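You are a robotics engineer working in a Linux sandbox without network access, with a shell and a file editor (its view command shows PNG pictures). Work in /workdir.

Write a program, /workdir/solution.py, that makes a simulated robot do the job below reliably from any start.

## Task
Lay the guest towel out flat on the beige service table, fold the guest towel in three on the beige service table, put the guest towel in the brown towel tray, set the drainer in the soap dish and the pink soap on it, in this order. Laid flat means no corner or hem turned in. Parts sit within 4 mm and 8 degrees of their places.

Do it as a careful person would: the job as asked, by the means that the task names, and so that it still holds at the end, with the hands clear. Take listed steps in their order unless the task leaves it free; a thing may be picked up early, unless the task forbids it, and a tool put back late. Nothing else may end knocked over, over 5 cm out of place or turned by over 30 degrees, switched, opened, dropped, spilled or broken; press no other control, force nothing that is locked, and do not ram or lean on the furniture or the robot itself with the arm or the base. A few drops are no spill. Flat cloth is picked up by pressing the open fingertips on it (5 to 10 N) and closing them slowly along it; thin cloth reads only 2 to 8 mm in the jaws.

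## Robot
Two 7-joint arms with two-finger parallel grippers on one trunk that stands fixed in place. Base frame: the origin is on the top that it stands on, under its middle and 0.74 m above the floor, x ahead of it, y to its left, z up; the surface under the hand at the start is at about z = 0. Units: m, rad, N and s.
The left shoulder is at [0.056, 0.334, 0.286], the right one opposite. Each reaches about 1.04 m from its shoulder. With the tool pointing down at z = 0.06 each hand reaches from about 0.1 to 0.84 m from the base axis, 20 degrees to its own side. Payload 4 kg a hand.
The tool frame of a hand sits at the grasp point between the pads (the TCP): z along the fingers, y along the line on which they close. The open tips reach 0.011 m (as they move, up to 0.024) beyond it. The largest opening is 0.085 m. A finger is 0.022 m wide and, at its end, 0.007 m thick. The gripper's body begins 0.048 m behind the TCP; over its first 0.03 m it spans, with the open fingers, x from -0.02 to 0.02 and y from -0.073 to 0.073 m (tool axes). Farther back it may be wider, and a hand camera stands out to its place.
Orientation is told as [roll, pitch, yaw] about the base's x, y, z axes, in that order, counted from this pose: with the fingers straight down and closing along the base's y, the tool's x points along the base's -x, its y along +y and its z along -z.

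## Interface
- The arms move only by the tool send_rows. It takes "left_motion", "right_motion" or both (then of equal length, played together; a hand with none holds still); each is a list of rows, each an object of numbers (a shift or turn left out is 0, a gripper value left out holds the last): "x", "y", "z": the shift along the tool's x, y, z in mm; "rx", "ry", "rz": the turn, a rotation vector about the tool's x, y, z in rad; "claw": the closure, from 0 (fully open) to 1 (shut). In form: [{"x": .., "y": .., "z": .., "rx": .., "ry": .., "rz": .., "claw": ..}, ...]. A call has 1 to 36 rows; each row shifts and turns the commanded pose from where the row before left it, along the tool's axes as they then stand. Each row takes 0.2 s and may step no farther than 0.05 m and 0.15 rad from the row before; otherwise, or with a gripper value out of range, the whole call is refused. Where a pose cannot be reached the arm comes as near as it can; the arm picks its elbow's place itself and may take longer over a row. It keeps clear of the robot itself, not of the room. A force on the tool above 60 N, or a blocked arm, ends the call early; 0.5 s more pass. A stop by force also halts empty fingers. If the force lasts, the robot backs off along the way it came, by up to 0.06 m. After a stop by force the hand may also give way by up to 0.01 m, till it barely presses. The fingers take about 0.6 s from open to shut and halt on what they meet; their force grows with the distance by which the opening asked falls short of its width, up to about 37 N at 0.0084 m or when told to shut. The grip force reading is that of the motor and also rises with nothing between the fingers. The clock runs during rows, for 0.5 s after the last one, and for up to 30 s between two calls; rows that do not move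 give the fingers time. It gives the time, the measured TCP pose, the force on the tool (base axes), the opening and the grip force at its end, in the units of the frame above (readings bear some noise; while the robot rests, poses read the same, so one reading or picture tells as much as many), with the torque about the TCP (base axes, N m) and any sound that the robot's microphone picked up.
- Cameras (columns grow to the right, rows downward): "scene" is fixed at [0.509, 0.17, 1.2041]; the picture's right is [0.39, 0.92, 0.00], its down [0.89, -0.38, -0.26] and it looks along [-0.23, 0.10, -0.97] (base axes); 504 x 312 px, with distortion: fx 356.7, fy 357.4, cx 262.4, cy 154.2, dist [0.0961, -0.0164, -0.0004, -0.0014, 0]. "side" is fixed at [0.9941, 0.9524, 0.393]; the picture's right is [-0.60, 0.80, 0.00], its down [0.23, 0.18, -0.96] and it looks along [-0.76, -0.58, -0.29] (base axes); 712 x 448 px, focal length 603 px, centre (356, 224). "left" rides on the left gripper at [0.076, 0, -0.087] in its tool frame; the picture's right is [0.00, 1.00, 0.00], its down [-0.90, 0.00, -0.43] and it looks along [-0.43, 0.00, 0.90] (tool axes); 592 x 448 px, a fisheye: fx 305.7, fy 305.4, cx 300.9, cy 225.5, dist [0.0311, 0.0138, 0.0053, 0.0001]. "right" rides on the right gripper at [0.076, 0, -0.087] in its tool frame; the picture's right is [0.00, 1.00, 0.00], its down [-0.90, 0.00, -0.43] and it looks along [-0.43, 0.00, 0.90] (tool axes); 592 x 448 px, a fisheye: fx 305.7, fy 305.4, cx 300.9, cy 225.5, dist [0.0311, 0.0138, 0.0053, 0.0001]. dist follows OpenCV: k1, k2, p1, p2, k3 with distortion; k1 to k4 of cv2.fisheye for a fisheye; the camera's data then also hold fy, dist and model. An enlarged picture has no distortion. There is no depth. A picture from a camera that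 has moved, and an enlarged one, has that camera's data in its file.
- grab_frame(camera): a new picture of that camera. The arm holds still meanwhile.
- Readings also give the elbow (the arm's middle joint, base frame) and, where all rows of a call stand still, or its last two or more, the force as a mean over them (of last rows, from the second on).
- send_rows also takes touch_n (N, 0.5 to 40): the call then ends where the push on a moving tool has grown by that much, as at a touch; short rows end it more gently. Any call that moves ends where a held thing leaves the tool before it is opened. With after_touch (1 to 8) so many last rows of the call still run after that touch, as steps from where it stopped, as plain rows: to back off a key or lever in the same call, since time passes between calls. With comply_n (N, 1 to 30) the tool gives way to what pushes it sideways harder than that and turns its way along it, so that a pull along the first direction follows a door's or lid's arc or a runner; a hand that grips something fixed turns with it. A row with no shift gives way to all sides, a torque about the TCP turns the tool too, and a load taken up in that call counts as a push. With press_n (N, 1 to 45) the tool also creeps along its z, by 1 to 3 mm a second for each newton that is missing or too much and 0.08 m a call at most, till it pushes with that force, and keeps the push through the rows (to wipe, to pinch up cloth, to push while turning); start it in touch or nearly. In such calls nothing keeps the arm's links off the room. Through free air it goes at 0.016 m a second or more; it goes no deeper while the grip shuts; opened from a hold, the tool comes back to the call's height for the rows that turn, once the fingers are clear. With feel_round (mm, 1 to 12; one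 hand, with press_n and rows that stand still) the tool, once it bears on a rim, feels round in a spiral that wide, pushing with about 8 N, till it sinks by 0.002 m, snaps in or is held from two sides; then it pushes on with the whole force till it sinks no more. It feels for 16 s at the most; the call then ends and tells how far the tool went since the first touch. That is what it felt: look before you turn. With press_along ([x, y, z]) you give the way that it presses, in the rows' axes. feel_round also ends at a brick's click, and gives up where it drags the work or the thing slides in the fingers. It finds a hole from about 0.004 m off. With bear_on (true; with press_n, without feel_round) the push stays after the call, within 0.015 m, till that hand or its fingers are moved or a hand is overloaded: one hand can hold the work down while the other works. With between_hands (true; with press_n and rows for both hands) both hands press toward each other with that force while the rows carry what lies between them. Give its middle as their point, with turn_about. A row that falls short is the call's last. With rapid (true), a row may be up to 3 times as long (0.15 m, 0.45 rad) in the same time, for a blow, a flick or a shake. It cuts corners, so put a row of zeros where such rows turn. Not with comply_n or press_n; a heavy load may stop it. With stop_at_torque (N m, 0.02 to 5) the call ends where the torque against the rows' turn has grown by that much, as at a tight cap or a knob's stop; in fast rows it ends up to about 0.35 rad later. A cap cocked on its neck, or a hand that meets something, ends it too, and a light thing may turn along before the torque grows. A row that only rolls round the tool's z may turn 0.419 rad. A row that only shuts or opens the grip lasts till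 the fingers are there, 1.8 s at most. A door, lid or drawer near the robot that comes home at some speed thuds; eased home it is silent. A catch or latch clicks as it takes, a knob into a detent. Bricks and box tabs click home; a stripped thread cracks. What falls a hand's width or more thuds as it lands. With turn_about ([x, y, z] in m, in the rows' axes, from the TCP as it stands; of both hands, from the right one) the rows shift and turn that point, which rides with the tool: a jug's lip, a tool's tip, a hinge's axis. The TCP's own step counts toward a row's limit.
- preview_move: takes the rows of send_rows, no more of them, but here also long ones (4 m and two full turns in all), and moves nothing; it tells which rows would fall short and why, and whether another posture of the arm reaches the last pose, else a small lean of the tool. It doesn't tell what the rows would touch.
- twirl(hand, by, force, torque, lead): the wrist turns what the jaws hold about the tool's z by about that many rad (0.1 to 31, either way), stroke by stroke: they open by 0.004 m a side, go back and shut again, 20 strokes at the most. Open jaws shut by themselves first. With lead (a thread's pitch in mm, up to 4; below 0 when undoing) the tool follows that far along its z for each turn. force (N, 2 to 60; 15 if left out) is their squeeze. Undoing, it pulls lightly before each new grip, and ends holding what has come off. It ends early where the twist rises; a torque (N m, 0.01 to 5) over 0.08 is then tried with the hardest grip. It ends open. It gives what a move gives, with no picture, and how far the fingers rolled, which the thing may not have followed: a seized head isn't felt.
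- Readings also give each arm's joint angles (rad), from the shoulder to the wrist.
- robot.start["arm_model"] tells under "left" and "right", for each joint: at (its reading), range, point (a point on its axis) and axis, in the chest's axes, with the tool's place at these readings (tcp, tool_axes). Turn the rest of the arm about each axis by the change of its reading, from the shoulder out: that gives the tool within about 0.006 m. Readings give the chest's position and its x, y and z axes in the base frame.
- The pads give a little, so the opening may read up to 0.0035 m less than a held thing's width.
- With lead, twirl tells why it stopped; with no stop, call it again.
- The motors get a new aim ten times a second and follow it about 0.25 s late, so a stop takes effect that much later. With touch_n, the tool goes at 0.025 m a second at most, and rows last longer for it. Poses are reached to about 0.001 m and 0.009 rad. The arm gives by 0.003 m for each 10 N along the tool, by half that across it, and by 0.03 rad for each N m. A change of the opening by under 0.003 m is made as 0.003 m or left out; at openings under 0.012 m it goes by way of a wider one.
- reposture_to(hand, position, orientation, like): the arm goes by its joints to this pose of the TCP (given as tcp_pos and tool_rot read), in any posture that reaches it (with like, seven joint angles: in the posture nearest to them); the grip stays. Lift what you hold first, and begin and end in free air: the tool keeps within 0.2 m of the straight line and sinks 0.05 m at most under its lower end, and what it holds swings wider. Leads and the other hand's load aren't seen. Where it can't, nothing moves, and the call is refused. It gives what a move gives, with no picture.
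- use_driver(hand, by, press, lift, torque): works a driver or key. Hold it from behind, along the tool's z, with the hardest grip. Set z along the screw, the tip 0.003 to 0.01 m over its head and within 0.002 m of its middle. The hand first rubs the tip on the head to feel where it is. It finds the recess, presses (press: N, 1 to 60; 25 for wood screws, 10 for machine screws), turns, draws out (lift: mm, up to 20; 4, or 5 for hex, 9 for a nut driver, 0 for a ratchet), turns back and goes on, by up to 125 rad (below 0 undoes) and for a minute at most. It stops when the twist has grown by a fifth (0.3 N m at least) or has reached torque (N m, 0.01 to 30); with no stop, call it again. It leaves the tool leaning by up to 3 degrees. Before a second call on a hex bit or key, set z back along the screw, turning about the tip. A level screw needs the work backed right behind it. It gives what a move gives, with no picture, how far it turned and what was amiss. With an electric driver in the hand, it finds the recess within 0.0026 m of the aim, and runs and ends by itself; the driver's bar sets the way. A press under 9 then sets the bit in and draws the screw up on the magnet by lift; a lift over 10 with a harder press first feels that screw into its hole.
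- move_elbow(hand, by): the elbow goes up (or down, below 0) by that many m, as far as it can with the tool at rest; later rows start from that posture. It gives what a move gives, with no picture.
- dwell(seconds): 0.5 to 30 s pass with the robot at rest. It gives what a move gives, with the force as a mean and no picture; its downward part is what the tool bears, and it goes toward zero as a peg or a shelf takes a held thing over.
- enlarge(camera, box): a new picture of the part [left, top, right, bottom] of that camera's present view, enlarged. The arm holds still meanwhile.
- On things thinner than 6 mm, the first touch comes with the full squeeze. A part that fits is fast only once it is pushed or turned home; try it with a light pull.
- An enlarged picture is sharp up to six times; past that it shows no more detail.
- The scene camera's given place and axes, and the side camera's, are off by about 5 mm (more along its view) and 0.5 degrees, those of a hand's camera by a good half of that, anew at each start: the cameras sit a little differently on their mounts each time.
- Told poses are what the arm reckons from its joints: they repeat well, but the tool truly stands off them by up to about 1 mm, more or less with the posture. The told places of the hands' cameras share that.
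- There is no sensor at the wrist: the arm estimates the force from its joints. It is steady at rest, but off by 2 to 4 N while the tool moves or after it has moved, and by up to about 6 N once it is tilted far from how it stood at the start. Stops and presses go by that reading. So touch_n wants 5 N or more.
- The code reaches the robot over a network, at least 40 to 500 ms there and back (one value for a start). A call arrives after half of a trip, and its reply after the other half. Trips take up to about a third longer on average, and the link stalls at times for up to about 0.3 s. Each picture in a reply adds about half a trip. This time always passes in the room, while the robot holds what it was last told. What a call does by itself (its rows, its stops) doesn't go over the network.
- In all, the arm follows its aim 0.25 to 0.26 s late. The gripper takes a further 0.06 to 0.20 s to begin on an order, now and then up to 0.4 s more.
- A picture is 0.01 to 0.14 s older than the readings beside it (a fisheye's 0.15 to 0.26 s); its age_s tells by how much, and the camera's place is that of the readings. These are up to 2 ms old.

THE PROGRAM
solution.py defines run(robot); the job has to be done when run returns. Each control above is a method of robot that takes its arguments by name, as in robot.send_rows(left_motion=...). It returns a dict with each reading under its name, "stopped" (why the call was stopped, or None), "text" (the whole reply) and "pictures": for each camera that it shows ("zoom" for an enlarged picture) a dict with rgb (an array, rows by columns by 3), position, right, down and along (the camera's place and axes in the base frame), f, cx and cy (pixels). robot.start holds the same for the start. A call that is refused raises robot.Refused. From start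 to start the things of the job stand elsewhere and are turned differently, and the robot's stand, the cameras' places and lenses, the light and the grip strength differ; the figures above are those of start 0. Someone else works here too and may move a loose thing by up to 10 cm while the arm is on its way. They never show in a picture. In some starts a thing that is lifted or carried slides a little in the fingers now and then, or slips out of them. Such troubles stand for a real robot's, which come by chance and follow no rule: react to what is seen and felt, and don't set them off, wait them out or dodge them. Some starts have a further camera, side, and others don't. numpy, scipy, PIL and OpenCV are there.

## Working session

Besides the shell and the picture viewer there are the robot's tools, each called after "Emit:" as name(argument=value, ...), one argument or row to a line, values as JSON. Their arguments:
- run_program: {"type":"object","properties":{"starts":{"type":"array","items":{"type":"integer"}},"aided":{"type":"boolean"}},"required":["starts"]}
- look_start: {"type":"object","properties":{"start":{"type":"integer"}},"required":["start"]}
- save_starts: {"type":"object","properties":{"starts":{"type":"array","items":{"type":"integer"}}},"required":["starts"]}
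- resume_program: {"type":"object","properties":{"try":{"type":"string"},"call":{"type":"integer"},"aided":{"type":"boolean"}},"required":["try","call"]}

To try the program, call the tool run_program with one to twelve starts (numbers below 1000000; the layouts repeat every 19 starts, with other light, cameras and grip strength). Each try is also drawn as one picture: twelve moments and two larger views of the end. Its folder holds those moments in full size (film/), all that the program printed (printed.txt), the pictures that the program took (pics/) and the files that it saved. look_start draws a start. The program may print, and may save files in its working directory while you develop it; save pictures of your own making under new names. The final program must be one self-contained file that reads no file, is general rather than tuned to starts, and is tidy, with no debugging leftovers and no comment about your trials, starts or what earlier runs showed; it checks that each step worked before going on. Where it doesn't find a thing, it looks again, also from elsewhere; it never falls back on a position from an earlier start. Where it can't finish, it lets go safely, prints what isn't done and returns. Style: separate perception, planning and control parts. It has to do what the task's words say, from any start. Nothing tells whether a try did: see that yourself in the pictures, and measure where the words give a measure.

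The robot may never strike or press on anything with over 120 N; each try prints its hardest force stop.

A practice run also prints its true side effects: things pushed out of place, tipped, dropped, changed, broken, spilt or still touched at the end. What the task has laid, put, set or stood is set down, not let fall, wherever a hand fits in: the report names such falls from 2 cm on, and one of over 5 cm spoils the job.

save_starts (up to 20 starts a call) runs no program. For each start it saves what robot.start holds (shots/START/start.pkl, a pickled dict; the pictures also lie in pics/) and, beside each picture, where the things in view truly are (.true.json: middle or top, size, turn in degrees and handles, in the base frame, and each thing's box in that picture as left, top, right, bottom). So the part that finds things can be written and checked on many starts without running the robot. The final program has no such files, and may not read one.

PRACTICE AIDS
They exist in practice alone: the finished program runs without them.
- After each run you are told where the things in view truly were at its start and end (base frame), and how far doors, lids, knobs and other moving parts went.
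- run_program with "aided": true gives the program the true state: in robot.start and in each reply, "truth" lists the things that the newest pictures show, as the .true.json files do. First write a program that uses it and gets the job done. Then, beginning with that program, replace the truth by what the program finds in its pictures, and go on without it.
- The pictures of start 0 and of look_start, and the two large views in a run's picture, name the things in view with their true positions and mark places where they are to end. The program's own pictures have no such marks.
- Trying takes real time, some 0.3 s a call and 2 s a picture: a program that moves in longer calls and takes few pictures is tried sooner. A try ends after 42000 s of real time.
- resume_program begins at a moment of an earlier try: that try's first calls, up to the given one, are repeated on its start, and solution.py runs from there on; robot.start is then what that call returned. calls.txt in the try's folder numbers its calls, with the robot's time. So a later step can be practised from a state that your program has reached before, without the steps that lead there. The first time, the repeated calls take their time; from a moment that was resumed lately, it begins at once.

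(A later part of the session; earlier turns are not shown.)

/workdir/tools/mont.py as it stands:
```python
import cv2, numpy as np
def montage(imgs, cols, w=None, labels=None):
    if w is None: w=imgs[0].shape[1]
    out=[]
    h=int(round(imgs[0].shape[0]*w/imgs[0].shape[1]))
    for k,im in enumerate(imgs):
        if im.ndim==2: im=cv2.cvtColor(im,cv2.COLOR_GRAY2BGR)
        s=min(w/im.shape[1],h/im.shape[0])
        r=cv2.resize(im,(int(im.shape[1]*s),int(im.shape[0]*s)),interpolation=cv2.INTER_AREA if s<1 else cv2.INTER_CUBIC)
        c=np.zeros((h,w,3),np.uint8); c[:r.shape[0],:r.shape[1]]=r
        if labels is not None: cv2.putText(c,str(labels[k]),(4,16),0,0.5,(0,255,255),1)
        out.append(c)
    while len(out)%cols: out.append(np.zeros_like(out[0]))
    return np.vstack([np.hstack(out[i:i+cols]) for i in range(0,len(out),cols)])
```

Emit:
run_program(
  starts=[1,2,3,5,8,14],
  aided=true,
)

```text
start 1: the program ran to its end; ended at 401 s after 264 calls; force stops 0; side effects: none; picture: runs/029_start1/film.png
truly, at the start (base frame, m): guest towel middle [0.288, 0.183, 0.024], its own corners [[0.411, 0.2, 0.007], [0.35, 0.286, 0.007], [0.164, 0.192, 0.024], [0.203, 0.074, 0.048]], 27% lying open; beige service table top [0.33, -0.15, 0.0], turned 90.0 degrees; towel tray top [0.489, -0.467, 0.004], turned 72.0 degrees; soap drainer middle [0.58, 0.214, 0.014], turned 180.0 degrees; guest soap middle [0.58, 0.294, 0.015], turned 180.0 degrees; laundry tub middle [0.287, 0.185, 0.033], turned 117.0 degrees; soap dish middle [0.58, 0.12, 0.012], turned 180.0 degrees; soap tray middle [0.58, 0.2, 0.006], turned 90.0 degrees
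truly, at the end (base frame, m): guest towel middle [0.288, 0.183, 0.024], its own corners [[0.411, 0.2, 0.007], [0.35, 0.286, 0.007], [0.164, 0.192, 0.024], [0.203, 0.074, 0.048]], 27% lying open; beige service table top [0.33, -0.15, 0.0], turned 90.0 degrees; towel tray top [0.489, -0.467, 0.004], turned 72.0 degrees; soap drainer middle [0.58, 0.119, 0.019], turned 180.0 degrees; guest soap middle [0.58, 0.119, 0.04], turned 180.0 degrees; brown towel tray middle [0.489, -0.467, 0.011], turned 72.0 degrees; laundry tub middle [0.287, 0.185, 0.033], turned 117.0 degrees; soap tray middle [0.58, 0.2, 0.006], turned 90.0 degrees
Trying again: the soap is not where it was seen

start 2: the program ran to its end; ended at 396 s after 272 calls; force stops 0; side effects: none; picture: runs/029_start2/film.png
truly, at the start (base frame, m): guest towel middle [0.278, 0.201, 0.024], its own corners [[0.39, 0.149, 0.007], [0.385, 0.254, 0.007], [0.179, 0.276, 0.024], [0.147, 0.156, 0.048]], 26% lying open; beige service table top [0.33, -0.15, 0.0], turned 90.0 degrees; towel tray top [0.469, -0.415, 0.004], turned 92.0 degrees; soap drainer middle [0.58, 0.214, 0.014], turned 180.0 degrees; guest soap middle [0.58, 0.294, 0.015], turned 180.0 degrees; laundry tub middle [0.277, 0.203, 0.033], turned 84.0 degrees; soap dish middle [0.58, 0.12, 0.012], turned 180.0 degrees; soap tray middle [0.58, 0.2, 0.006], turned 90.0 degrees
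truly, at the end (base frame, m): guest towel middle [0.278, 0.201, 0.024], its own corners [[0.39, 0.149, 0.007], [0.385, 0.254, 0.007], [0.179, 0.276, 0.024], [0.147, 0.156, 0.048]], 26% lying open; beige service table top [0.33, -0.15, 0.0], turned 90.0 degrees; towel tray top [0.469, -0.415, 0.004], turned 92.0 degrees; soap drainer middle [0.58, 0.12, 0.019], turned 180.0 degrees; guest soap middle [0.58, 0.119, 0.04], turned -180.0 degrees; brown towel tray middle [0.469, -0.415, 0.011], turned 92.0 degrees; laundry tub middle [0.277, 0.203, 0.033], turned 84.0 degrees; soap tray middle [0.58, 0.2, 0.006], turned 90.0 degrees

start 3: the program ran to its end; ended at 375 s after 254 calls; force stops 0; side effects: none; picture: runs/029_start3/film.png
truly, at the start (base frame, m): guest towel middle [0.264, 0.175, 0.024], its own corners [[0.352, 0.087, 0.007], [0.383, 0.188, 0.007], [0.196, 0.279, 0.024], [0.125, 0.176, 0.048]], 27% lying open; beige service table top [0.33, -0.15, 0.0], turned 90.0 degrees; towel tray top [0.495, -0.434, 0.004], turned 105.0 degrees; soap drainer middle [0.58, 0.214, 0.014], turned 180.0 degrees; guest soap middle [0.58, 0.294, 0.015], turned 180.0 degrees; laundry tub middle [0.264, 0.177, 0.033], turned 64.0 degrees; soap dish middle [0.58, 0.12, 0.012], turned 180.0 degrees; soap tray middle [0.58, 0.2, 0.006], turned 90.0 degrees
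truly, at the end (base frame, m): guest towel middle [0.264, 0.175, 0.024], its own corners [[0.352, 0.087, 0.007], [0.383, 0.188, 0.007], [0.196, 0.279, 0.024], [0.125, 0.176, 0.048]], 27% lying open; beige service table top [0.33, -0.15, 0.0], turned 90.0 degrees; towel tray top [0.495, -0.434, 0.004], turned 105.0 degrees; soap drainer middle [0.579, 0.12, 0.019], turned -180.0 degrees; guest soap middle [0.578, 0.12, 0.04], turned -180.0 degrees; brown towel tray middle [0.495, -0.434, 0.011], turned 105.0 degrees; laundry tub middle [0.264, 0.177, 0.033], turned 64.0 degrees; soap tray middle [0.58, 0.2, 0.006], turned 90.0 degrees

start 5: the program ran to its end; ended at 419 s after 250 calls; force stops 0; side effects: none; picture: runs/029_start5/film.png
truly, at the start (base frame, m): guest towel middle [0.466, 0.4, 0.024], its own corners [[0.482, 0.277, 0.007], [0.568, 0.338, 0.007], [0.476, 0.524, 0.024], [0.357, 0.485, 0.048]], 26% lying open; beige service table top [0.269, 0.085, 0.0], turned 45.0 degrees; towel tray top [0.231, -0.206, 0.004], turned 44.0 degrees; soap drainer middle [0.703, 0.166, 0.014], turned 135.0 degrees; guest soap middle [0.759, 0.222, 0.015], turned 135.0 degrees; laundry tub middle [0.467, 0.401, 0.033], turned 26.0 degrees; brown towel tray middle [0.231, -0.206, 0.011], turned 44.0 degrees; soap dish middle [0.636, 0.099, 0.012], turned 135.0 degrees; soap tray middle [0.693, 0.156, 0.006], turned 45.0 degrees
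truly, at the end (base frame, m): guest towel middle [0.466, 0.4, 0.024], its own corners [[0.482, 0.277, 0.007], [0.568, 0.338, 0.007], [0.476, 0.524, 0.024], [0.357, 0.485, 0.048]], 26% lying open; beige service table top [0.269, 0.085, 0.0], turned 45.0 degrees; towel tray top [0.231, -0.206, 0.004], turned 44.0 degrees; soap drainer middle [0.636, 0.1, 0.019], turned 135.0 degrees; guest soap middle [0.687, 0.139, 0.025], turned 149.0 degrees; laundry tub middle [0.467, 0.401, 0.033], turned 26.0 degrees; brown towel tray middle [0.231, -0.206, 0.011], turned 44.0 degrees
Trying again: the soap is not in sight
Trying again: the soap is not in sight
Trying again: the soap is not in sight
Trying again: the soap is not in sight
Trying again: the soap is not in sight
Trying again: the soap is not in sight
Trying again: the soap is not in sight
Trying again: the soap is not in sight

start 8: the program ran to its end; ended at 364 s after 252 calls; force stops 0; side effects: none; picture: runs/029_start8/film.png
truly, at the start (base frame, m): guest towel middle [0.208, 0.14, 0.024], its own corners [[0.294, 0.052, 0.007], [0.327, 0.151, 0.007], [0.142, 0.246, 0.024], [0.069, 0.145, 0.048]], 27% lying open; beige service table top [0.28, -0.2, 0.0], turned 90.0 degrees; towel tray top [0.464, -0.421, 0.004], turned 87.0 degrees; soap drainer middle [0.53, 0.164, 0.014], turned 180.0 degrees; guest soap middle [0.53, 0.244, 0.015], turned 180.0 degrees; soap dish middle [0.53, 0.07, 0.012], turned 180.0 degrees; soap tray middle [0.53, 0.15, 0.006], turned 90.0 degrees; brown towel tray middle [0.464, -0.421, 0.011], turned 87.0 degrees; laundry tub middle [0.208, 0.143, 0.033], turned 63.0 degrees
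truly, at the end (base frame, m): guest towel middle [0.208, 0.14, 0.024], its own corners [[0.294, 0.052, 0.007], [0.327, 0.151, 0.007], [0.142, 0.246, 0.024], [0.069, 0.145, 0.048]], 27% lying open; beige service table top [0.28, -0.2, 0.0], turned 90.0 degrees; towel tray top [0.464, -0.421, 0.004], turned 87.0 degrees; soap drainer middle [0.529, 0.07, 0.019], turned -180.0 degrees; guest soap middle [0.529, 0.071, 0.04], turned -180.0 degrees; brown towel tray middle [0.464, -0.421, 0.011], turned 87.0 degrees; soap tray middle [0.53, 0.15, 0.006], turned 90.0 degrees
Trying again: the soap is not where it was seen

start 14: the program ran to its end; ended at 394 s after 294 calls; force stops 0; side effects: none; picture: runs/029_start14/film.png
truly, at the start (base frame, m): guest towel middle [0.332, 0.214, 0.024], its own corners [[0.447, 0.168, 0.007], [0.436, 0.273, 0.007], [0.229, 0.283, 0.024], [0.204, 0.161, 0.048]], 26% lying open; beige service table top [0.33, -0.15, 0.0], turned 90.0 degrees; towel tray top [0.498, -0.501, 0.004], turned 100.0 degrees; soap drainer middle [0.58, 0.214, 0.014], turned 180.0 degrees; guest soap middle [0.58, 0.294, 0.015], turned 180.0 degrees; laundry tub middle [0.331, 0.216, 0.033], turned 87.0 degrees; soap dish middle [0.58, 0.12, 0.012], turned 180.0 degrees; soap tray middle [0.58, 0.2, 0.006], turned 90.0 degrees
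truly, at the end (base frame, m): guest towel middle [0.332, 0.214, 0.024], its own corners [[0.447, 0.168, 0.007], [0.436, 0.273, 0.007], [0.229, 0.283, 0.024], [0.204, 0.161, 0.048]], 26% lying open; beige service table top [0.33, -0.15, 0.0], turned 90.0 degrees; towel tray top [0.498, -0.501, 0.004], turned 100.0 degrees; soap drainer middle [0.579, 0.12, 0.019], turned 180.0 degrees; guest soap middle [0.578, 0.121, 0.04], turned -180.0 degrees; brown towel tray middle [0.498, -0.501, 0.011], turned 100.0 degrees; laundry tub middle [0.331, 0.216, 0.033], turned 87.0 degrees; soap tray middle [0.58, 0.2, 0.006], turned 90.0 degrees
```

```bash
cd /workdir; for s in 1 2 3 5 8 14; do echo "== $s"; grep -E "^ST|rub|> transfer|staging|LETGO.*Set|LETGO.*Slip" runs/029_start$s/log.txt | sed -e 's/yaw //g' | cut -c1-190; done
```

```text
== 1
ST DROPPED drainer at 45 [46] dish [-80.103   2.922] z 12 180.0 | drainer [-19.09    7.752] z 22 176.0 | soap [93.896  2.437] z 15 180.0
  > transfer drainer {'exactly': False} [50]
ST before slide drainer [50] dish [-80.103   2.922] z 12 180.0 | drainer [-19.09    7.752] z 22 176.0 | soap [93.896  2.437] z 15 180.0
     rub [0.576 0.182 0.034] -> [0.584 0.21  0.023] [2.1, -1.1, 4.6]
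ST after slide [56] dish [-80.103   2.922] z 12 -180.0 | drainer [-9.101  3.724] z 14 180.0 | soap [93.896  2.437] z 15 -180.0
  > transfer drainer {} [60]
ST before slide drainer [60] dish [-80.103   2.922] z 12 -180.0 | drainer [-9.101  3.724] z 14 180.0 | soap [93.896  2.437] z 15 -180.0
     rub [0.579 0.19  0.023] -> [0.584 0.208 0.023] [-1.1, -1.7, 5.7]
ST after slide [66] dish [-80.103   2.922] z 12 -180.0 | drainer [ 9.885 -1.329] z 14 180.0 | soap [93.896  2.437] z 15 -180.0
  > transfer drainer {} [72]
ST RESULT drainer ok True steps 3 [84] dish [-80.103   2.922] z 12 -180.0 | drainer [-80.103   2.922] z 19 180.0 | soap [93.896  2.437] z 15 -180.0
ST DROPPED soap at 68 [101] dish [-80.103   2.922] z 12 -180.0 | drainer [-80.103   2.922] z 19 180.0 | soap [-11.126  -5.27 ] z 15 173.0
  > transfer soap {} [107]
LETGO [110] <run_path>.Setback: the soap is not where it was seen {'left': 0.0853, 'right': 0.0853}
  > transfer soap {} [121]
ST RESULT soap ok True steps 3 [135] dish [-80.103   2.922] z 12 -180.0 | drainer [-80.103   2.922] z 19 180.0 | soap [-81.101   3.925] z 40 179.0
  > transfer soap {'exactly': False} [137]
  > transfer drainer {'exactly': False} [149]
ST DROPPED drainer at 68 [176] dish [-80.103   2.922] z 12 180.0 | drainer [-13.106   1.735] z 14 -179.0 | soap [92.893  1.44 ] z 15 180.0
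  > transfer drainer {} [182]
ST before slide drainer [182] dish [-80.103   2.922] z 12 180.0 | drainer [-13.106   1.735] z 14 -179.0 | soap [92.893  1.44 ] z 15 180.0
     rub [0.581 0.186 0.023] -> [0.584 0.208 0.023] [0.3, -2.4, 5.0]
ST after slide [188] dish [-80.103   2.922] z 12 180.0 | drainer [ 8.888 -0.326] z 14 -178.0 | soap [92.893  1.44 ] z 15 180.0
  > transfer drainer {} [194]
ST RESULT drainer ok True steps 2 [206] dish [-80.103   2.922] z 12 -180.0 | drainer [-81.101   3.925] z 19 180.0 | soap [92.893  1.44 ] z 15 180.0
ST DROPPED soap at 23 [223] dish [-80.103   2.922] z 12 -180.0 | drainer [-81.101   3.925] z 19 180.0 | soap [-57.092   6.858] z 40 179.0
  > transfer soap {'exactly': False} [231]
  > transfer soap {} [245]
ST RESULT soap ok True steps 3 [259] dish [-80.103   2.922] z 12 -180.0 | drainer [-81.103   2.925] z 19 180.0 | soap [-81.103   2.925] z 40 180.0
== 2
ST DROPPED drainer at 27 [46] dish [-81.574  -1.288] z 12 -180.0 | drainer [-55.568  -3.2  ] z 30 -174.0 | soap [92.425 -0.701] z 15 -180.0
  > transfer drainer {'exactly': False} [50]
  > transfer drainer {} [64]
ST RESULT drainer ok True steps 2 [76] dish [-81.574  -1.288] z 12 -180.0 | drainer [-81.574  -1.288] z 19 180.0 | soap [92.425 -0.701] z 15 -180.0
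staging trouble the load slipped out of the fingers
LETGO [85] <run_path>.Slip: the load slipped out of the fingers {'left': 0.0, 'right': 0.0853}
ST DROPPED soap at 26 [109] dish [-81.574  -1.288] z 12 -180.0 | drainer [-81.574  -1.288] z 19 180.0 | soap [-55.554  -7.2  ] z 40 174.0
  > transfer soap {'exactly': False} [117]
  > transfer soap {} [131]
  > transfer soap {} [145]
ST RESULT soap ok True steps 4 [159] dish [-81.574  -1.288] z 12 -180.0 | drainer [-81.574  -1.288] z 19 180.0 | soap [-81.571  -2.288] z 40 -179.0
  > transfer soap {'exactly': False} [161]
  > transfer drainer {'exactly': False} [173]
ST DROPPED drainer at 28 [200] dish [-81.574  -1.288] z 12 -180.0 | drainer [-53.581   0.806] z 30 -179.0 | soap [92.425 -0.701] z 15 180.0
  > transfer drainer {'exactly': False} [204]
  > transfer drainer {} [218]
ST RESULT drainer ok True steps 2 [230] dish [-81.574  -1.288] z 12 -180.0 | drainer [-81.574  -1.288] z 19 180.0 | soap [92.425 -0.701] z 15 180.0
ST DROPPED soap at 29 [247] dish [-81.574  -1.288] z 12 -180.0 | drainer [-81.574  -1.288] z 19 180.0 | soap [16.408  4.043] z 15 -166.0
  > transfer soap {} [253]
ST RESULT soap ok True steps 2 [267] dish [-81.574  -1.288] z 12 -180.0 | drainer [-81.574  -1.288] z 19 180.0 | soap [-82.574  -1.291] z 40 -180.0
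== 3
ST DROPPED drainer at 14 [46] dish [-81.372   3.459] z 12 -180.0 | drainer [-66.372  -0.541] z 30 -173.0 | soap [92.628  3.454] z 15 180.0
  > transfer drainer {'exactly': False} [50]
  > transfer drainer {} [64]
ST RESULT drainer ok True steps 2 [76] dish [-81.372   3.459] z 12 -180.0 | drainer [-81.372   3.459] z 19 180.0 | soap [92.628  3.454] z 15 -180.0
ST DROPPED soap at 50 [93] dish [-81.372   3.459] z 12 -180.0 | drainer [-83.372   3.459] z 19 -180.0 | soap [-27.372  -4.542] z 23 -180.0
  > transfer soap {'exactly': False} [99]
  > transfer soap {} [113]
ST RESULT soap ok True steps 3 [127] dish [-81.372   3.459] z 12 -180.0 | drainer [-83.372   3.459] z 19 -180.0 | soap [-83.372   3.459] z 40 180.0
  > transfer soap {'exactly': False} [129]
  > transfer drainer {'exactly': False} [141]
ST DROPPED drainer at 42 [168] dish [-81.372   3.459] z 12 180.0 | drainer [-31.372  -0.542] z 24 180.0 | soap [91.628  3.454] z 15 180.0
  > transfer drainer {'exactly': False} [172]
ST before slide drainer [172] dish [-81.372   3.459] z 12 180.0 | drainer [-31.372  -0.542] z 24 180.0 | soap [91.628  3.454] z 15 180.0
     rub [0.585 0.171 0.038] -> [0.584 0.211 0.023] [1.3, -2.5, 4.6]
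ST after slide [178] dish [-81.372   3.459] z 12 180.0 | drainer [-2.372 -0.543] z 14 -180.0 | soap [91.628  3.454] z 15 180.0
  > transfer drainer {} [184]
ST RESULT drainer ok True steps 2 [196] dish [-81.372   3.459] z 12 -180.0 | drainer [-81.372   4.459] z 19 -180.0 | soap [91.628  3.454] z 15 180.0
ST DROPPED soap at 27 [213] dish [-81.372   3.459] z 12 -180.0 | drainer [-81.372   4.459] z 19 -180.0 | soap [-54.372   3.458] z 40 -180.0
  > transfer soap {'exactly': False} [221]
  > transfer soap {} [235]
ST RESULT soap ok True steps 3 [249] dish [-81.372   3.459] z 12 -180.0 | drainer [-81.372   4.459] z 19 -180.0 | soap [-81.372   5.459] z 40 -180.0
== 5
ST DROPPED drainer at 66 [46] dish [-77.744   0.101] z 12 135.0 | drainer [-11.293   5.961] z 14 136.0 | soap [96.204  0.634] z 15 135.0
  > transfer drainer {} [52]
ST before slide drainer [52] dish [-77.744   0.101] z 12 135.0 | drainer [-11.293   5.961] z 14 136.0 | soap [96.204  0.634] z 15 135.0
     rub [0.679 0.149 0.023] -> [0.701 0.163 0.023] [-0.5, -1.4, 5.9]
ST after slide [58] dish [-77.744   0.101] z 12 135.0 | drainer [15.594  0.387] z 14 136.0 | soap [96.204  0.634] z 15 135.0
  > transfer drainer {} [64]
ST RESULT drainer ok True steps 2 [76] dish [-77.039   0.81 ] z 12 135.0 | drainer [-77.039   0.81 ] z 19 135.0 | soap [96.204  0.634] z 15 135.0
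ST DROPPED soap at 36 [93] dish [-77.039   0.81 ] z 12 135.0 | drainer [-77.039   0.81 ] z 19 135.0 | soap [-13.374  -7.48 ] z 25 149.0
LETGO [107] <run_path>.Setback: the soap is not in sight {'left': 0.0853, 'right': 0.0853}
LETGO [126] <run_path>.Setback: the soap is not in sight {'left': 0.0853, 'right': 0.0853}
LETGO [145] <run_path>.Setback: the soap is not in sight {'left': 0.0853, 'right': 0.0853}
LETGO [164] <run_path>.Setback: the soap is not in sight {'left': 0.0853, 'right': 0.0853}
LETGO [183] <run_path>.Setback: the soap is not in sight {'left': 0.0853, 'right': 0.0853}
LETGO [202] <run_path>.Setback: the soap is not in sight {'left': 0.0853, 'right': 0.0853}
LETGO [221] <run_path>.Setback: the soap is not in sight {'left': 0.0853, 'right': 0.0853}
LETGO [240] <run_path>.Setback: the soap is not in sight {'left': 0.0853, 'right': 0.0853}
ST RESULT soap ok False steps 8 [245] dish [-77.039   0.81 ] z 12 135.0 | drainer [-77.039   0.81 ] z 19 135.0 | soap [-13.374  -7.48 ] z 25 149.0
== 8
ST DROPPED drainer at 32 [46] dish [-77.722   2.18 ] z 12 -180.0 | drainer [-45.675  12.027] z 30 178.0 | soap [96.276  1.346] z 15 180.0
  > transfer drainer {'exactly': False} [50]
  > transfer drainer {} [64]
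ST RESULT drainer ok True steps 2 [76] dish [-77.722   2.18 ] z 12 180.0 | drainer [-77.713   4.18 ] z 19 180.0 | soap [96.276  1.346] z 15 -180.0
ST DROPPED soap at 60 [93] dish [-77.722   2.18 ] z 12 180.0 | drainer [-77.713   4.18 ] z 19 180.0 | soap [-17.694   7.892] z 15 179.0
  > transfer soap {} [101]
LETGO [104] <run_path>.Setback: the soap is not where it was seen {'left': 0.0851, 'right': 0.0851}
  > transfer soap {} [115]
ST RESULT soap ok True steps 3 [129] dish [-77.722   2.18 ] z 12 180.0 | drainer [-77.717   3.18 ] z 19 180.0 | soap [-77.722   2.18 ] z 40 -180.0
  > transfer soap {'exactly': False} [131]
  > transfer drainer {'exactly': False} [143]
ST DROPPED drainer at 40 [170] dish [-77.717   3.18 ] z 12 180.0 | drainer [-26.737  -1.064] z 24 180.0 | soap [96.276  1.346] z 15 180.0
  > transfer drainer {'exactly': False} [174]
ST before slide drainer [174] dish [-77.717   3.18 ] z 12 180.0 | drainer [-26.737  -1.064] z 24 180.0 | soap [96.276  1.346] z 15 180.0
     rub [0.532 0.123 0.037] -> [0.533 0.159 0.023] [0.1, -4.1, 6.1]
ST after slide [180] dish [-77.717   3.18 ] z 12 180.0 | drainer [-2.747 -3.179] z 14 -180.0 | soap [96.276  1.346] z 15 180.0
  > transfer drainer {} [186]
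ST before slide drainer [186] dish [-77.717   3.18 ] z 12 180.0 | drainer [-2.747 -3.179] z 14 -180.0 | soap [96.276  1.346] z 15 180.0
     rub [0.536 0.146 0.023] -> [0.532 0.16  0.023] [1.7, -5.8, 6.6]
ST after slide [192] dish [-77.717   3.18 ] z 12 180.0 | drainer [12.272  0.749] z 14 -180.0 | soap [96.276  1.346] z 15 180.0
  > transfer drainer {} [198]
ST RESULT drainer ok True steps 3 [210] dish [-77.717   3.18 ] z 12 180.0 | drainer [-77.717   3.18 ] z 19 -180.0 | soap [96.276  1.346] z 15 180.0
ST DROPPED soap at 45 [227] dish [-77.717   3.18 ] z 12 180.0 | drainer [-77.717   3.18 ] z 19 -180.0 | soap [ 27.219 -10.323] z 15 -180.0
  > transfer soap {} [233]
ST RESULT soap ok True steps 2 [247] dish [-77.717   3.18 ] z 12 180.0 | drainer [-77.717   3.18 ] z 19 -180.0 | soap [-76.717   3.175] z 40 -180.0
== 14
ST DROPPED drainer at 68 [46] dish [-80.323   6.964] z 12 180.0 | drainer [-12.32    6.192] z 14 -176.0 | soap [93.676  7.548] z 15 180.0
  > transfer drainer {} [52]
ST before slide drainer [52] dish [-80.323   6.964] z 12 180.0 | drainer [-12.32    6.192] z 14 -176.0 | soap [93.676  7.548] z 15 180.0
     rub [0.581 0.187 0.022] -> [0.588 0.207 0.022] [-1.1, -3.2, 6.9]
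ST after slide [58] dish [-80.323   6.964] z 12 180.0 | drainer [ 8.703 -0.737] z 14 -176.0 | soap [93.676  7.548] z 15 180.0
  > transfer drainer {} [64]
ST RESULT drainer ok True steps 2 [76] dish [-80.323   6.964] z 12 180.0 | drainer [-79.327   7.967] z 19 180.0 | soap [93.676  7.548] z 15 180.0
staging trouble the load slipped out of the fingers
LETGO [85] <run_path>.Slip: the load slipped out of the fingers {'left': 0.0, 'right': 0.0852}
ST DROPPED soap at 63 [107] dish [-80.323   6.964] z 12 180.0 | drainer [-79.327   7.967] z 19 180.0 | soap [-12.334  10.192] z 15 -177.0
  > transfer soap {} [113]
ST RESULT soap ok True steps 2 [127] dish [-80.323   6.964] z 12 -180.0 | drainer [-79.323   6.967] z 19 180.0 | soap [-81.327   7.961] z 40 180.0
  > transfer soap {'exactly': False} [129]
  > transfer drainer {'exactly': False} [141]
ST DROPPED drainer at 42 [168] dish [-80.323   6.964] z 12 180.0 | drainer [-28.33    9.139] z 24 180.0 | soap [92.676  7.545] z 15 179.0
  > transfer drainer {'exactly': False} [172]
ST before slide drainer [172] dish [-80.323   6.964] z 12 180.0 | drainer [-28.33    9.139] z 24 180.0 | soap [92.676  7.545] z 15 179.0
     rub [0.58  0.172 0.037] -> [0.589 0.208 0.022] [-1.1, -1.8, 3.4]
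ST after slide [178] dish [-80.323   6.964] z 12 180.0 | drainer [-2.31   3.226] z 14 -180.0 | soap [92.676  7.545] z 15 179.0
  > transfer drainer {} [184]
ST before slide drainer [184] dish [-80.323   6.964] z 12 180.0 | drainer [-2.31   3.226] z 14 -180.0 | soap [92.676  7.545] z 15 179.0
     rub [0.584 0.197 0.023] -> [0.588 0.208 0.023] [-0.6, -2.3, 6.5]
ST after slide [190] dish [-80.323   6.964] z 12 180.0 | drainer [ 7.703 -0.74 ] z 14 -180.0 | soap [92.676  7.545] z 15 179.0
  > transfer drainer {} [194]
ST RESULT drainer ok True steps 3 [206] dish [-80.323   6.964] z 12 180.0 | drainer [-80.327   7.964] z 19 180.0 | soap [92.676  7.545] z 15 179.0
staging trouble the load slipped out of the fingers
LETGO [215] <run_path>.Slip: the load slipped out of the fingers {'left': 0.0, 'right': 0.0852}
ST DROPPED soap at 25 [239] dish [-80.323   6.964] z 12 180.0 | drainer [-80.327   7.964] z 19 180.0 | soap [-56.313   4.045] z 40 179.0
  > transfer soap {'exactly': False} [247]
  > transfer soap {} [261]
  > transfer soap {} [275]
ST RESULT soap ok True steps 4 [289] dish [-80.323   6.964] z 12 180.0 | drainer [-80.327   7.964] z 19 180.0 | soap [-79.33    8.967] z 40 -180.0
```

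```bash
cd /workdir; for s in 2 14; do grep -B5 -A9 "staging trouble" runs/029_start$s/log.txt | cut -c1-520; done; grep -h gripped runs/029_start*/log.txt | awk '{print $2, $3}' | sort | uniq -c | sort -k2 | awk '{printf "%s/%s ", $2, $3}'
```

```text
INSPECT [78] t=128.6 soap err mm [-0.018 -0.42 ] deg -0.1 top 0.0 {'left': array([-0.001,  0.002])}
     grip plan [ 0.58   0.294  0.012  3.14  -0.     0.     0.058] put [ 0.58   0.119  0.037  3.14  -0.     0.     0.042]
   find [81] soap h 0.16 match 0.95 [0.581 0.294] err mm [ 0.535 -0.417] deg -0.3 top 0.0
     gripped 0.042 21.2 [-0.182  0.269 -0.051]
     !! [85] miss 0.092 stopped in row 6 (left hand): the held thing left the tool; the commanded pose is now the measured one {'left': (array([ 0.579,  0.146,  0.048,  3.195, -0.   ,  0.   ,  0.   ]), 0.0, [-0.5, 0.0, -0.8])} t: 139.2 | left_tcp_pos: [0.5802, 0.2375, 0.0726] | left_tool_rot: [0.004, 0.0, -3.119] | left_wrist_force: [-0.5, 0.0, -0.8] | left_wrist_torque: [0.05, -0.02, -0.1] | left_opening: 0.0 | left_grasp_force: 17.8 | left_joint angles: [0.084, 0.775, -0.147, 1.52, 0.131, 0.855, -0.298] | left_el
staging trouble the load slipped out of the fingers
LETGO [85] <run_path>.Slip: the load slipped out of the fingers {'left': 0.0, 'right': 0.0853}
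     release [85] {'left': (0.0, 17.8)}
  STATE {'drainer': (array([0., 0.]), 0.0, 0.029), 'soap': (array([  2., 153.]), -14.0, 0.026)} wall 461 cpu 8
   find [92] soap h 0.22 match 0.95 [0.582 0.273] err mm [ 0.367 -0.328] deg 0.3 top 0.0
   find [94] soap h 0.21 match 0.95 [0.582 0.272] err mm [ 0.141 -0.917] deg 0.5 top 0.0
INSPECT [94] t=152.5 soap err mm [ 0.141 -0.917] deg 0.5 top 0.0 {'left': array([-0.001,  0.002])}
     grip plan [ 0.582  0.272  0.009  2.906 -0.     0.     0.058] put [ 0.58   0.119  0.034  3.14  -0.     0.     0.042]
   find [97] soap h 0.16 match 0.96 [0.583 0.272] err mm [ 0.648 -1.321] deg -0.0 top 0.0
     gripped 0.042 21.8 [ 0.047  0.27  -0.2  ]
INSPECT [78] t=117.4 soap err mm [ 0.479 -1.44 ] deg -0.4 top 0.0 {'left': array([-0.   , -0.007])}
     grip plan [ 0.58   0.293  0.012  3.135 -0.     0.     0.058] put [ 0.579  0.119  0.037  3.138 -0.     0.     0.042]
   find [81] soap h 0.16 match 0.89 [0.577 0.293] err mm [-3.056 -1.056] deg -0.4 top 0.0
     gripped 0.042 30.1 [-0.028 -0.511 -0.151]
     !! [85] miss 0.080 stopped in row 4 (left hand): the held thing left the tool; the commanded pose is now the measured one {'left': (array([ 0.577,  0.182,  0.048,  3.149, -0.   ,  0.   ,  0.   ]), 0.0, [-2.3, 2.0, 0.1])} t: 125.9 | left_tcp_pos: [0.5799, 0.262, 0.0732] | left_tool_rot: [-0.002, 0.002, 3.14] | left_wrist_force: [-2.3, 2.0, 0.1] | left_wrist_torque: [-0.33, -0.26, -0.22] | left_opening: 0.0 | left_grasp_force: 19.4 | left_joint angles: [0.059, 0.763, -0.115, 1.536, 0.11, 0.846, -0.213] | left_el
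staging trouble the load slipped out of the fingers
LETGO [85] <run_path>.Slip: the load slipped out of the fingers {'left': 0.0, 'right': 0.0852}
     release [85] {'left': (0.0, 19.4)}
  STATE {'drainer': (array([-1.,  1.]), 0.0, 0.029), 'soap': (array([  3., 164.]), 7.0, 0.026)} wall 421 cpu 8
   find [92] soap h 0.22 match 0.93 [0.582 0.283] err mm [-0.467 -1.7  ] deg -0.5 top 0.0
INSPECT [92] t=135.4 soap err mm [-0.467 -1.7  ] deg -0.5 top 0.0 {'left': array([-0.   , -0.007])}
     grip plan [ 0.582  0.283  0.009  3.254 -0.    -0.     0.058] put [ 0.579  0.119  0.034  3.138 -0.     0.     0.042]
   find [95] soap h 0.16 match 0.92 [0.578 0.284] err mm [-3.909 -1.496] deg -0.4 top 0.0
     gripped 0.042 29.7 [-0.427 -0.148 -0.2  ]
     release [99] {'left': (0.042, 29.6)}
--
INSPECT [208] t=287.9 soap err mm [-0.053 -0.682] deg -0.1 top 0.0 {'left': array([-0.   , -0.007])}
     grip plan [ 0.58   0.292  0.012  3.122 -0.     0.     0.058] put [ 0.579  0.119  0.037  3.136 -0.     0.     0.042]
   find [211] soap h 0.16 match 0.93 [0.578 0.292] err mm [-2.46  -0.557] deg -0.3 top 0.0
     gripped 0.042 29.6 [-0.048  0.033  0.449]
     !! [215] miss 0.010 stopped in row 10 (left hand): the held thing left the tool; the commanded pose is now the measured one {'left': (array([ 0.577,  0.144,  0.048,  3.193, -0.   ,  0.   ,  0.   ]), 0.0, [-0.1, 1.1, -1.0])} t: 297.6 | left_tcp_pos: [0.5774, 0.1535, 0.0717] | left_tool_rot: [-0.005, 0.002, -3.091] | left_wrist_force: [-0.1, 1.1, -1.0] | left_wrist_torque: [-0.14, -0.02, 0.02] | left_opening: 0.0 | left_grasp_force: 16.8 | left_joint angles: [0.272, 0.806, -0.101, 1.447, 0.099, 0.894, -0.456] | 
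staging trouble the load slipped out of the fingers
LETGO [215] <run_path>.Slip: the load slipped out of the fingers {'left': 0.0, 'right': 0.0852}
     release [215] {'left': (0.0, 16.8)}
  STATE {'drainer': (array([-1.,  0.]), 0.0, 0.029), 'soap': (array([ 1., 74.]), -3.0, 0.026)} wall 1044 cpu 16
   find [222] soap h 0.22 match 0.64 [0.579 0.189] err mm [-0.564 -4.966] deg -0.3 top 0.0
   find [224] soap h 0.22 match 0.87 [0.58  0.193] err mm [ 0.352 -1.216] deg -0.1 top 0.0
INSPECT [224] t=310.6 soap err mm [ 0.352 -1.216] deg -0.1 top 0.0 {'left': array([-0.   , -0.007])}
     grip plan [ 0.58   0.193  0.009  3.088 -0.     0.     0.058] put [ 0.579  0.119  0.034  3.136 -0.     0.     0.042]
   find [227] soap h 0.16 match 0.95 [0.576 0.192] err mm [-3.813 -1.987] deg -0.4 top 0.0
     gripped 0.042 29.8 [1.068 0.161 0.8  ]
0.0418/43.1 0.0418/43.3 0.0418/43.4 0.0418/43.7 0.042/21.1 0.042/21.2 0.042/21.3 0.042/21.8 0.042/22.0 0.042/22.1 0.042/24.8 0.042/29.5 0.042/29.6 0.042/29.7 0.042/29.8 0.042/30.0 0.042/30.1 0.042/35.6 0.042/35.8 0.042/36.0 0.042/36.1 0.0421/43.0 0.0421/43.2 0.0421/43.4 0.0421/43.5 0.0421/43.7 0.0567/43.2 0.0567/43.7 0.0568/21.1 0.0568/21.6 0.0568/21.7 0.0568/21.8 0.0568/29.5 0.0568/29.9 0.0568/30.1 0.0568/30.2 0.0568/43.6 0.0568/43.9 0.0569/35.6 0.0569/35.7 0.0569/35.9 0.0569/36.1 0.0571/24.2 0.0571/24.8 0.0571/35.5 0.0571/35.6 0.0572/21.6 0.0572/21.9 0.0572/22.2 0.0572/30.2 0.0573/43.3 0.0573/43.4 0.0573/43.7 0.0573/43.8 0.0573/44.1 0.0573/44.2 0.066/30.1 0.066/35.5 
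```

```bash
cd /workdir; grep -B6 "soap is not where" runs/029_start1/log.txt runs/029_start8/log.txt | cut -c1-200; grep -c "" runs/029_start5/log.txt;  grep -A14 "DROPPED soap" runs/029_start5/log.txt | cut -c1-200; ls runs/029_start5/pics | sed -n 60,100p | tr '\n' ' '
```

```text
runs/029_start1/log.txt-   find [105] soap h 0.22 match 0.76 [0.589 0.189] err mm [ 0.652 -0.025] deg -0.2 top 0.0
runs/029_start1/log.txt-   find [107] soap h 0.22 match 0.97 [0.589 0.189] err mm [ 0.795 -0.077] deg 0.1 top 0.0
runs/029_start1/log.txt-INSPECT [107] t=173.4 soap err mm [ 0.795 -0.077] deg 0.1 top 0.0 {'left': array([ 0.001, -0.002])}
runs/029_start1/log.txt-  > transfer soap {} [107]
runs/029_start1/log.txt-     grip plan [ 0.589  0.189  0.009  4.592 -0.    -0.     0.082] put [ 0.58   0.119  0.034  4.707  0.    -0.     0.066]
runs/029_start1/log.txt-   find [110] soap h 0.16 match 0.12 [0.574 0.217] err mm [ 11.863 -28.068] deg -85.5 top 0.0
runs/029_start1/log.txt:LETGO [110] <run_path>.Setback: the soap is not where it was seen {'left': 0.0853, 'right': 0.0853}
--
runs/029_start8/log.txt-   find [99] soap h 0.37 match 0.61 [0.523 0.13 ] err mm [-1.041 -0.186] deg 0.6 top 0.0
runs/029_start8/log.txt-   find [101] soap h 0.22 match 0.70 [0.524 0.131] err mm [-0.355  0.688] deg 0.5 top 0.0
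runs/029_start8/log.txt-INSPECT [101] t=153.8 soap err mm [-0.355  0.688] deg 0.5 top 0.0 {'left': array([ 0.002, -0.001])}
runs/029_start8/log.txt-  > transfer soap {} [101]
runs/029_start8/log.txt-     grip plan [ 0.524  0.131  0.009  4.705 -0.    -0.     0.082] put [ 0.528  0.07   0.034  4.713  0.    -0.     0.066]
runs/029_start8/log.txt-   find [104] soap h 0.16 match 0.38 [0.53  0.181] err mm [-17.262 -13.885] deg -88.6 top 0.0
runs/029_start8/log.txt:LETGO [104] <run_path>.Setback: the soap is not where it was seen {'left': 0.0851, 'right': 0.0851}
143
ST DROPPED soap at 36 [93] dish [-77.039   0.81 ] z 12 yaw 135.0 | drainer [-77.039   0.81 ] z 19 yaw 135.0 | soap [-13.374  -7.48 ] z 25 yaw 149.0
   find [95] drainer h 0.22 match 0.64 [0.636 0.099] err mm [-0.32  -0.818] deg -0.5 top 0.0
INSPECT [95] t=173.1 drainer err mm [-0.32  -0.818] deg -0.5 top 0.0 {'left': array([0.001, 0.   ])}
   find [97] soap h 0.21 match 0.24 [0.675 0.131] err mm [-11.809  -8.453] deg -14.0 top -20.0
   find [99] soap h 0.44 match 0.34 [0.693 0.145] err mm [5.843 6.315] deg -0.1 top -20.0
   find [101] soap h 0.51 match 0.31 [0.692 0.145] err mm [5.302 5.587] deg 0.3 top -20.0
   find [103] soap h 0.58 match 0.10 [0.656 0.08 ] err mm [-30.712 -59.183] deg 74.1 top -20.0
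   find [105] soap h 0.65 match 0.11 [0.618 0.118] err mm [-69.453 -21.006] deg 78.2 top -20.0
   find [107] soap h 0.65 match 0.05 [0.619 0.116] err mm [-68.069 -23.272] deg 84.6 top -20.0
LETGO [107] <run_path>.Setback: the soap is not in sight {'left': 0.0853, 'right': 0.0853}
  STATE {'drainer': (array([0., 0.]), 0.0, 0.029), 'soap': (array([51., 39.]), 14.0, 0.046)} wall 591 cpu 11
   find [114] drainer h 0.22 match 0.76 [0.635 0.1  ] err mm [-0.785  0.201] deg -0.1 top 0.0
INSPECT [114] t=203.4 drainer err mm [-0.785  0.201] deg -0.1 top 0.0 {'left': array([0.001, 0.   ])}
   find [116] soap h 0.22 match 0.28 [0.676 0.129] err mm [-10.666  -9.78 ] deg -8.4 top -20.0
   find [118] soap h 0.44 match 0.36 [0.693 0.145] err mm [5.921 6.191] deg -0.5 top -20.0
083_left.png 094_left.json 094_left.png 097_left.json 097_left.png 100_left.json 100_left.png 114_scene.json 114_scene.png 116_left.json 116_left.png 118_left.json 118_left.png 121_left.json 121_left.png 123_left.json 123_left.png 125_left.json 125_left.png 127_left.json 127_left.png 130_left.json 130_left.png 138_left.json 138_left.png 140_left.json 140_left.png 142_left.json 142_left.png 144_left.json 144_left.png 147_left.json 147_left.png 149_left.json 149_left.png 151_left.json 151_left.png 159_left.json 159_left.png 161_left.json 161_left.png 
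```

```bash
cd /workdir; cat tools/late.py | head -30; grep -A16 "soap is not where" runs/029_start1/log.txt | cut -c1-170;  grep -A12 "soap is not where" runs/029_start8/log.txt | cut -c1-170
```

```text
# the hand pictures of a try from a call on
import sys,glob,os; sys.path.insert(0,os.path.dirname(__file__))
from mont import *
d=f'/workdir/runs/{int(sys.argv[1]):03d}_start{sys.argv[2]}'; a,b=int(sys.argv[3]),int(sys.argv[4])
calls=[l.split() for l in open(d+'/calls.txt') if l[0].isdigit()]; grabs=[c for c in calls if c[3]=='grab_frame']
F=[f for f in sorted(glob.glob(d+'/pics/*.png'),key=lambda f:int(f.split('/')[-1].split('_')[0])) if not f.split('/')[-1].startswith('000')]
ims=[]
for c,f in zip(grabs,F):
    if a<=int(c[0])<=b:
        im=cv2.imread(f); cv2.putText(im,f'#{c[0]} {os.path.basename(f)}',(4,24),0,0.8,(0,0,255),2); ims.append(im)
w=int(sys.argv[5]) if len(sys.argv)>5 else 310
cv2.imwrite('/workdir/view/m.jpg',montage(ims,1900//w,w),[1,88])
print(' '.join(f'{c[0]}{c[3][0]}' for c in calls if a<=int(c[0])<=b))
LETGO [110] <run_path>.Setback: the soap is not where it was seen {'left': 0.0853, 'right': 0.0853}
  STATE {'drainer': (array([0., 0.]), 0.0, 0.029), 'soap': (array([-18., 125.]), -5.0, 0.026)} wall 557 cpu 10
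   find [117] drainer h 0.22 match 0.86 [0.58  0.119] err mm [ 0.048 -1.09 ] deg -0.4 top 0.0
INSPECT [117] t=191.0 drainer err mm [ 0.048 -1.09 ] deg -0.4 top 0.0 {'left': array([ 0.001, -0.002])}
   find [119] soap h 0.22 match 0.84 [0.562 0.243] err mm [ 0.125 -1.785] deg 0.2 top 0.0
   find [121] soap h 0.22 match 0.96 [0.562 0.244] err mm [ 0.449 -1.333] deg 0.3 top 0.0
INSPECT [121] t=196.3 soap err mm [ 0.449 -1.333] deg 0.3 top 0.0 {'left': array([ 0.001, -0.002])}
  > transfer soap {} [121]
     grip plan [ 0.562  0.244  0.009  3.059 -0.     0.     0.058] put [ 0.58   0.119  0.034  3.135 -0.     0.     0.042]
   find [124] soap h 0.16 match 0.93 [0.563 0.243] err mm [ 1.1   -1.541] deg 0.1 top 0.0
     gripped 0.0418 43.1 [ 0.281 -0.213 -0.4  ]
     lower [129] left -0.0003 stopped in row 5 (left hand): the force on the tool changed by as much as was asked; the commanded pose now lies on the row's line, as far a
     release [129] {'left': (0.0418, 43.8)}
   find [133] drainer h 0.22 match 0.71 [0.58  0.119] err mm [ 0.435 -1.046] deg -0.2 top 0.0
INSPECT [133] t=214.8 drainer err mm [ 0.435 -1.046] deg -0.2 top 0.0 {'left': array([ 0.001, -0.002])}
   find [135] soap h 0.24 match 0.93 [0.579 0.119] err mm [ 0.085 -0.401] deg 0.5 top 0.0
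INSPECT [135] t=217.3 soap err mm [ 0.085 -0.401] deg 0.5 top 0.0 {'left': array([ 0.001, -0.002])}
LETGO [104] <run_path>.Setback: the soap is not where it was seen {'left': 0.0851, 'right': 0.0851}
  STATE {'drainer': (array([-2.,  0.]), 0.0, 0.029), 'soap': (array([ 19., 125.]), -7.0, 0.026)} wall 507 cpu 9
   find [111] drainer h 0.22 match 0.79 [0.528 0.07 ] err mm [ 0.476 -0.386] deg 0.2 top 0.0
INSPECT [111] t=171.2 drainer err mm [ 0.476 -0.386] deg 0.2 top 0.0 {'left': array([ 0.002, -0.001])}
   find [113] soap h 0.22 match 0.83 [0.546 0.195] err mm [-0.515  0.036] deg -0.1 top 0.0
   find [115] soap h 0.22 match 0.82 [0.547 0.195] err mm [0.45 0.14] deg -0.1 top 0.0
INSPECT [115] t=174.6 soap err mm [0.45 0.14] deg -0.1 top 0.0 {'left': array([ 0.002, -0.001])}
  > transfer soap {} [115]
     grip plan [ 0.547  0.195  0.009  3.017 -0.     0.     0.058] put [ 0.528  0.07   0.034  3.145 -0.     0.     0.042]
   find [118] soap h 0.16 match 0.87 [0.547 0.195] err mm [-0.249 -0.17 ] deg -0.5 top 0.0
     gripped 0.0421 43.2 [-0.35  0.16  1.  ]
     lower [123] left 0.0008 stopped in row 5 (left hand): the force on the tool changed by as much as was asked; the commanded pose now lies on the row's line, as far al
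     release [123] {'left': (0.0421, 44.3)}
```

```bash
cd /workdir; python3 - <<'E'
import cv2, numpy as np
ims=[]
for n in (116,118,121):
    im=cv2.imread(f'runs/029_start5/pics/{n}_left.png')
    cv2.putText(im,str(n),(5,25),0,0.8,(0,0,255),2); ims.append(im)
cv2.imwrite('view/m.jpg',np.hstack(ims))
E
grep "find .* soap h" runs/029_start5/log.txt | sed -n 5,30p | cut -c1-120
```

```text
   find [97] soap h 0.21 match 0.24 [0.675 0.131] err mm [-11.809  -8.453] deg -14.0 top -20.0
   find [99] soap h 0.44 match 0.34 [0.693 0.145] err mm [5.843 6.315] deg -0.1 top -20.0
   find [101] soap h 0.51 match 0.31 [0.692 0.145] err mm [5.302 5.587] deg 0.3 top -20.0
   find [103] soap h 0.58 match 0.10 [0.656 0.08 ] err mm [-30.712 -59.183] deg 74.1 top -20.0
   find [105] soap h 0.65 match 0.11 [0.618 0.118] err mm [-69.453 -21.006] deg 78.2 top -20.0
   find [107] soap h 0.65 match 0.05 [0.619 0.116] err mm [-68.069 -23.272] deg 84.6 top -20.0
   find [116] soap h 0.22 match 0.28 [0.676 0.129] err mm [-10.666  -9.78 ] deg -8.4 top -20.0
   find [118] soap h 0.44 match 0.36 [0.693 0.145] err mm [5.921 6.191] deg -0.5 top -20.0
   find [120] soap h 0.51 match 0.29 [0.692 0.145] err mm [5.421 5.906] deg -0.2 top -20.0
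   find [122] soap h 0.58 match 0.11 [0.657 0.08 ] err mm [-30.258 -58.869] deg 74.5 top -20.0
   find [124] soap h 0.65 match 0.12 [0.617 0.118] err mm [-69.722 -20.638] deg 76.0 top -20.0
   find [126] soap h 0.65 match 0.11 [0.656 0.078] err mm [-30.886 -61.131] deg 73.6 top -20.0
   find [135] soap h 0.22 match 0.25 [0.676 0.129] err mm [-10.925 -10.487] deg -9.0 top -20.0
   find [137] soap h 0.44 match 0.37 [0.693 0.145] err mm [5.581 5.579] deg -0.5 top -20.0
   find [139] soap h 0.51 match 0.30 [0.693 0.145] err mm [5.539 5.869] deg 0.1 top -20.0
   find [141] soap h 0.58 match 0.07 [0.617 0.12 ] err mm [-69.747 -19.127] deg 76.3 top -20.0
   find [143] soap h 0.65 match 0.11 [0.617 0.118] err mm [-69.674 -20.873] deg 77.0 top -20.0
   find [145] soap h 0.65 match -0.12 [0.654 0.093] err mm [-33.368 -46.331] deg -16.3 top -20.0
   find [154] soap h 0.22 match 0.24 [0.675 0.13 ] err mm [-11.51   -8.843] deg -14.1 top -20.0
   find [156] soap h 0.44 match 0.35 [0.693 0.145] err mm [5.81  6.178] deg -0.4 top -20.0
   find [158] soap h 0.51 match 0.10 [0.618 0.121] err mm [-69.238 -17.991] deg 78.4 top -20.0
   find [160] soap h 0.58 match 0.10 [0.656 0.08 ] err mm [-30.969 -59.32 ] deg 73.9 top -20.0
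   find [162] soap h 0.65 match 0.08 [0.618 0.118] err mm [-69.45  -20.874] deg 78.1 top -20.0
   find [164] soap h 0.65 match 0.02 [0.62  0.117] err mm [-67.35  -22.361] deg 85.0 top -20.0
   find [173] soap h 0.22 match 0.24 [0.675 0.131] err mm [-11.724  -8.352] deg -14.3 top -20.0
   find [175] soap h 0.44 match 0.36 [0.693 0.145] err mm [5.916 6.425] deg -0.3 top -20.0
```

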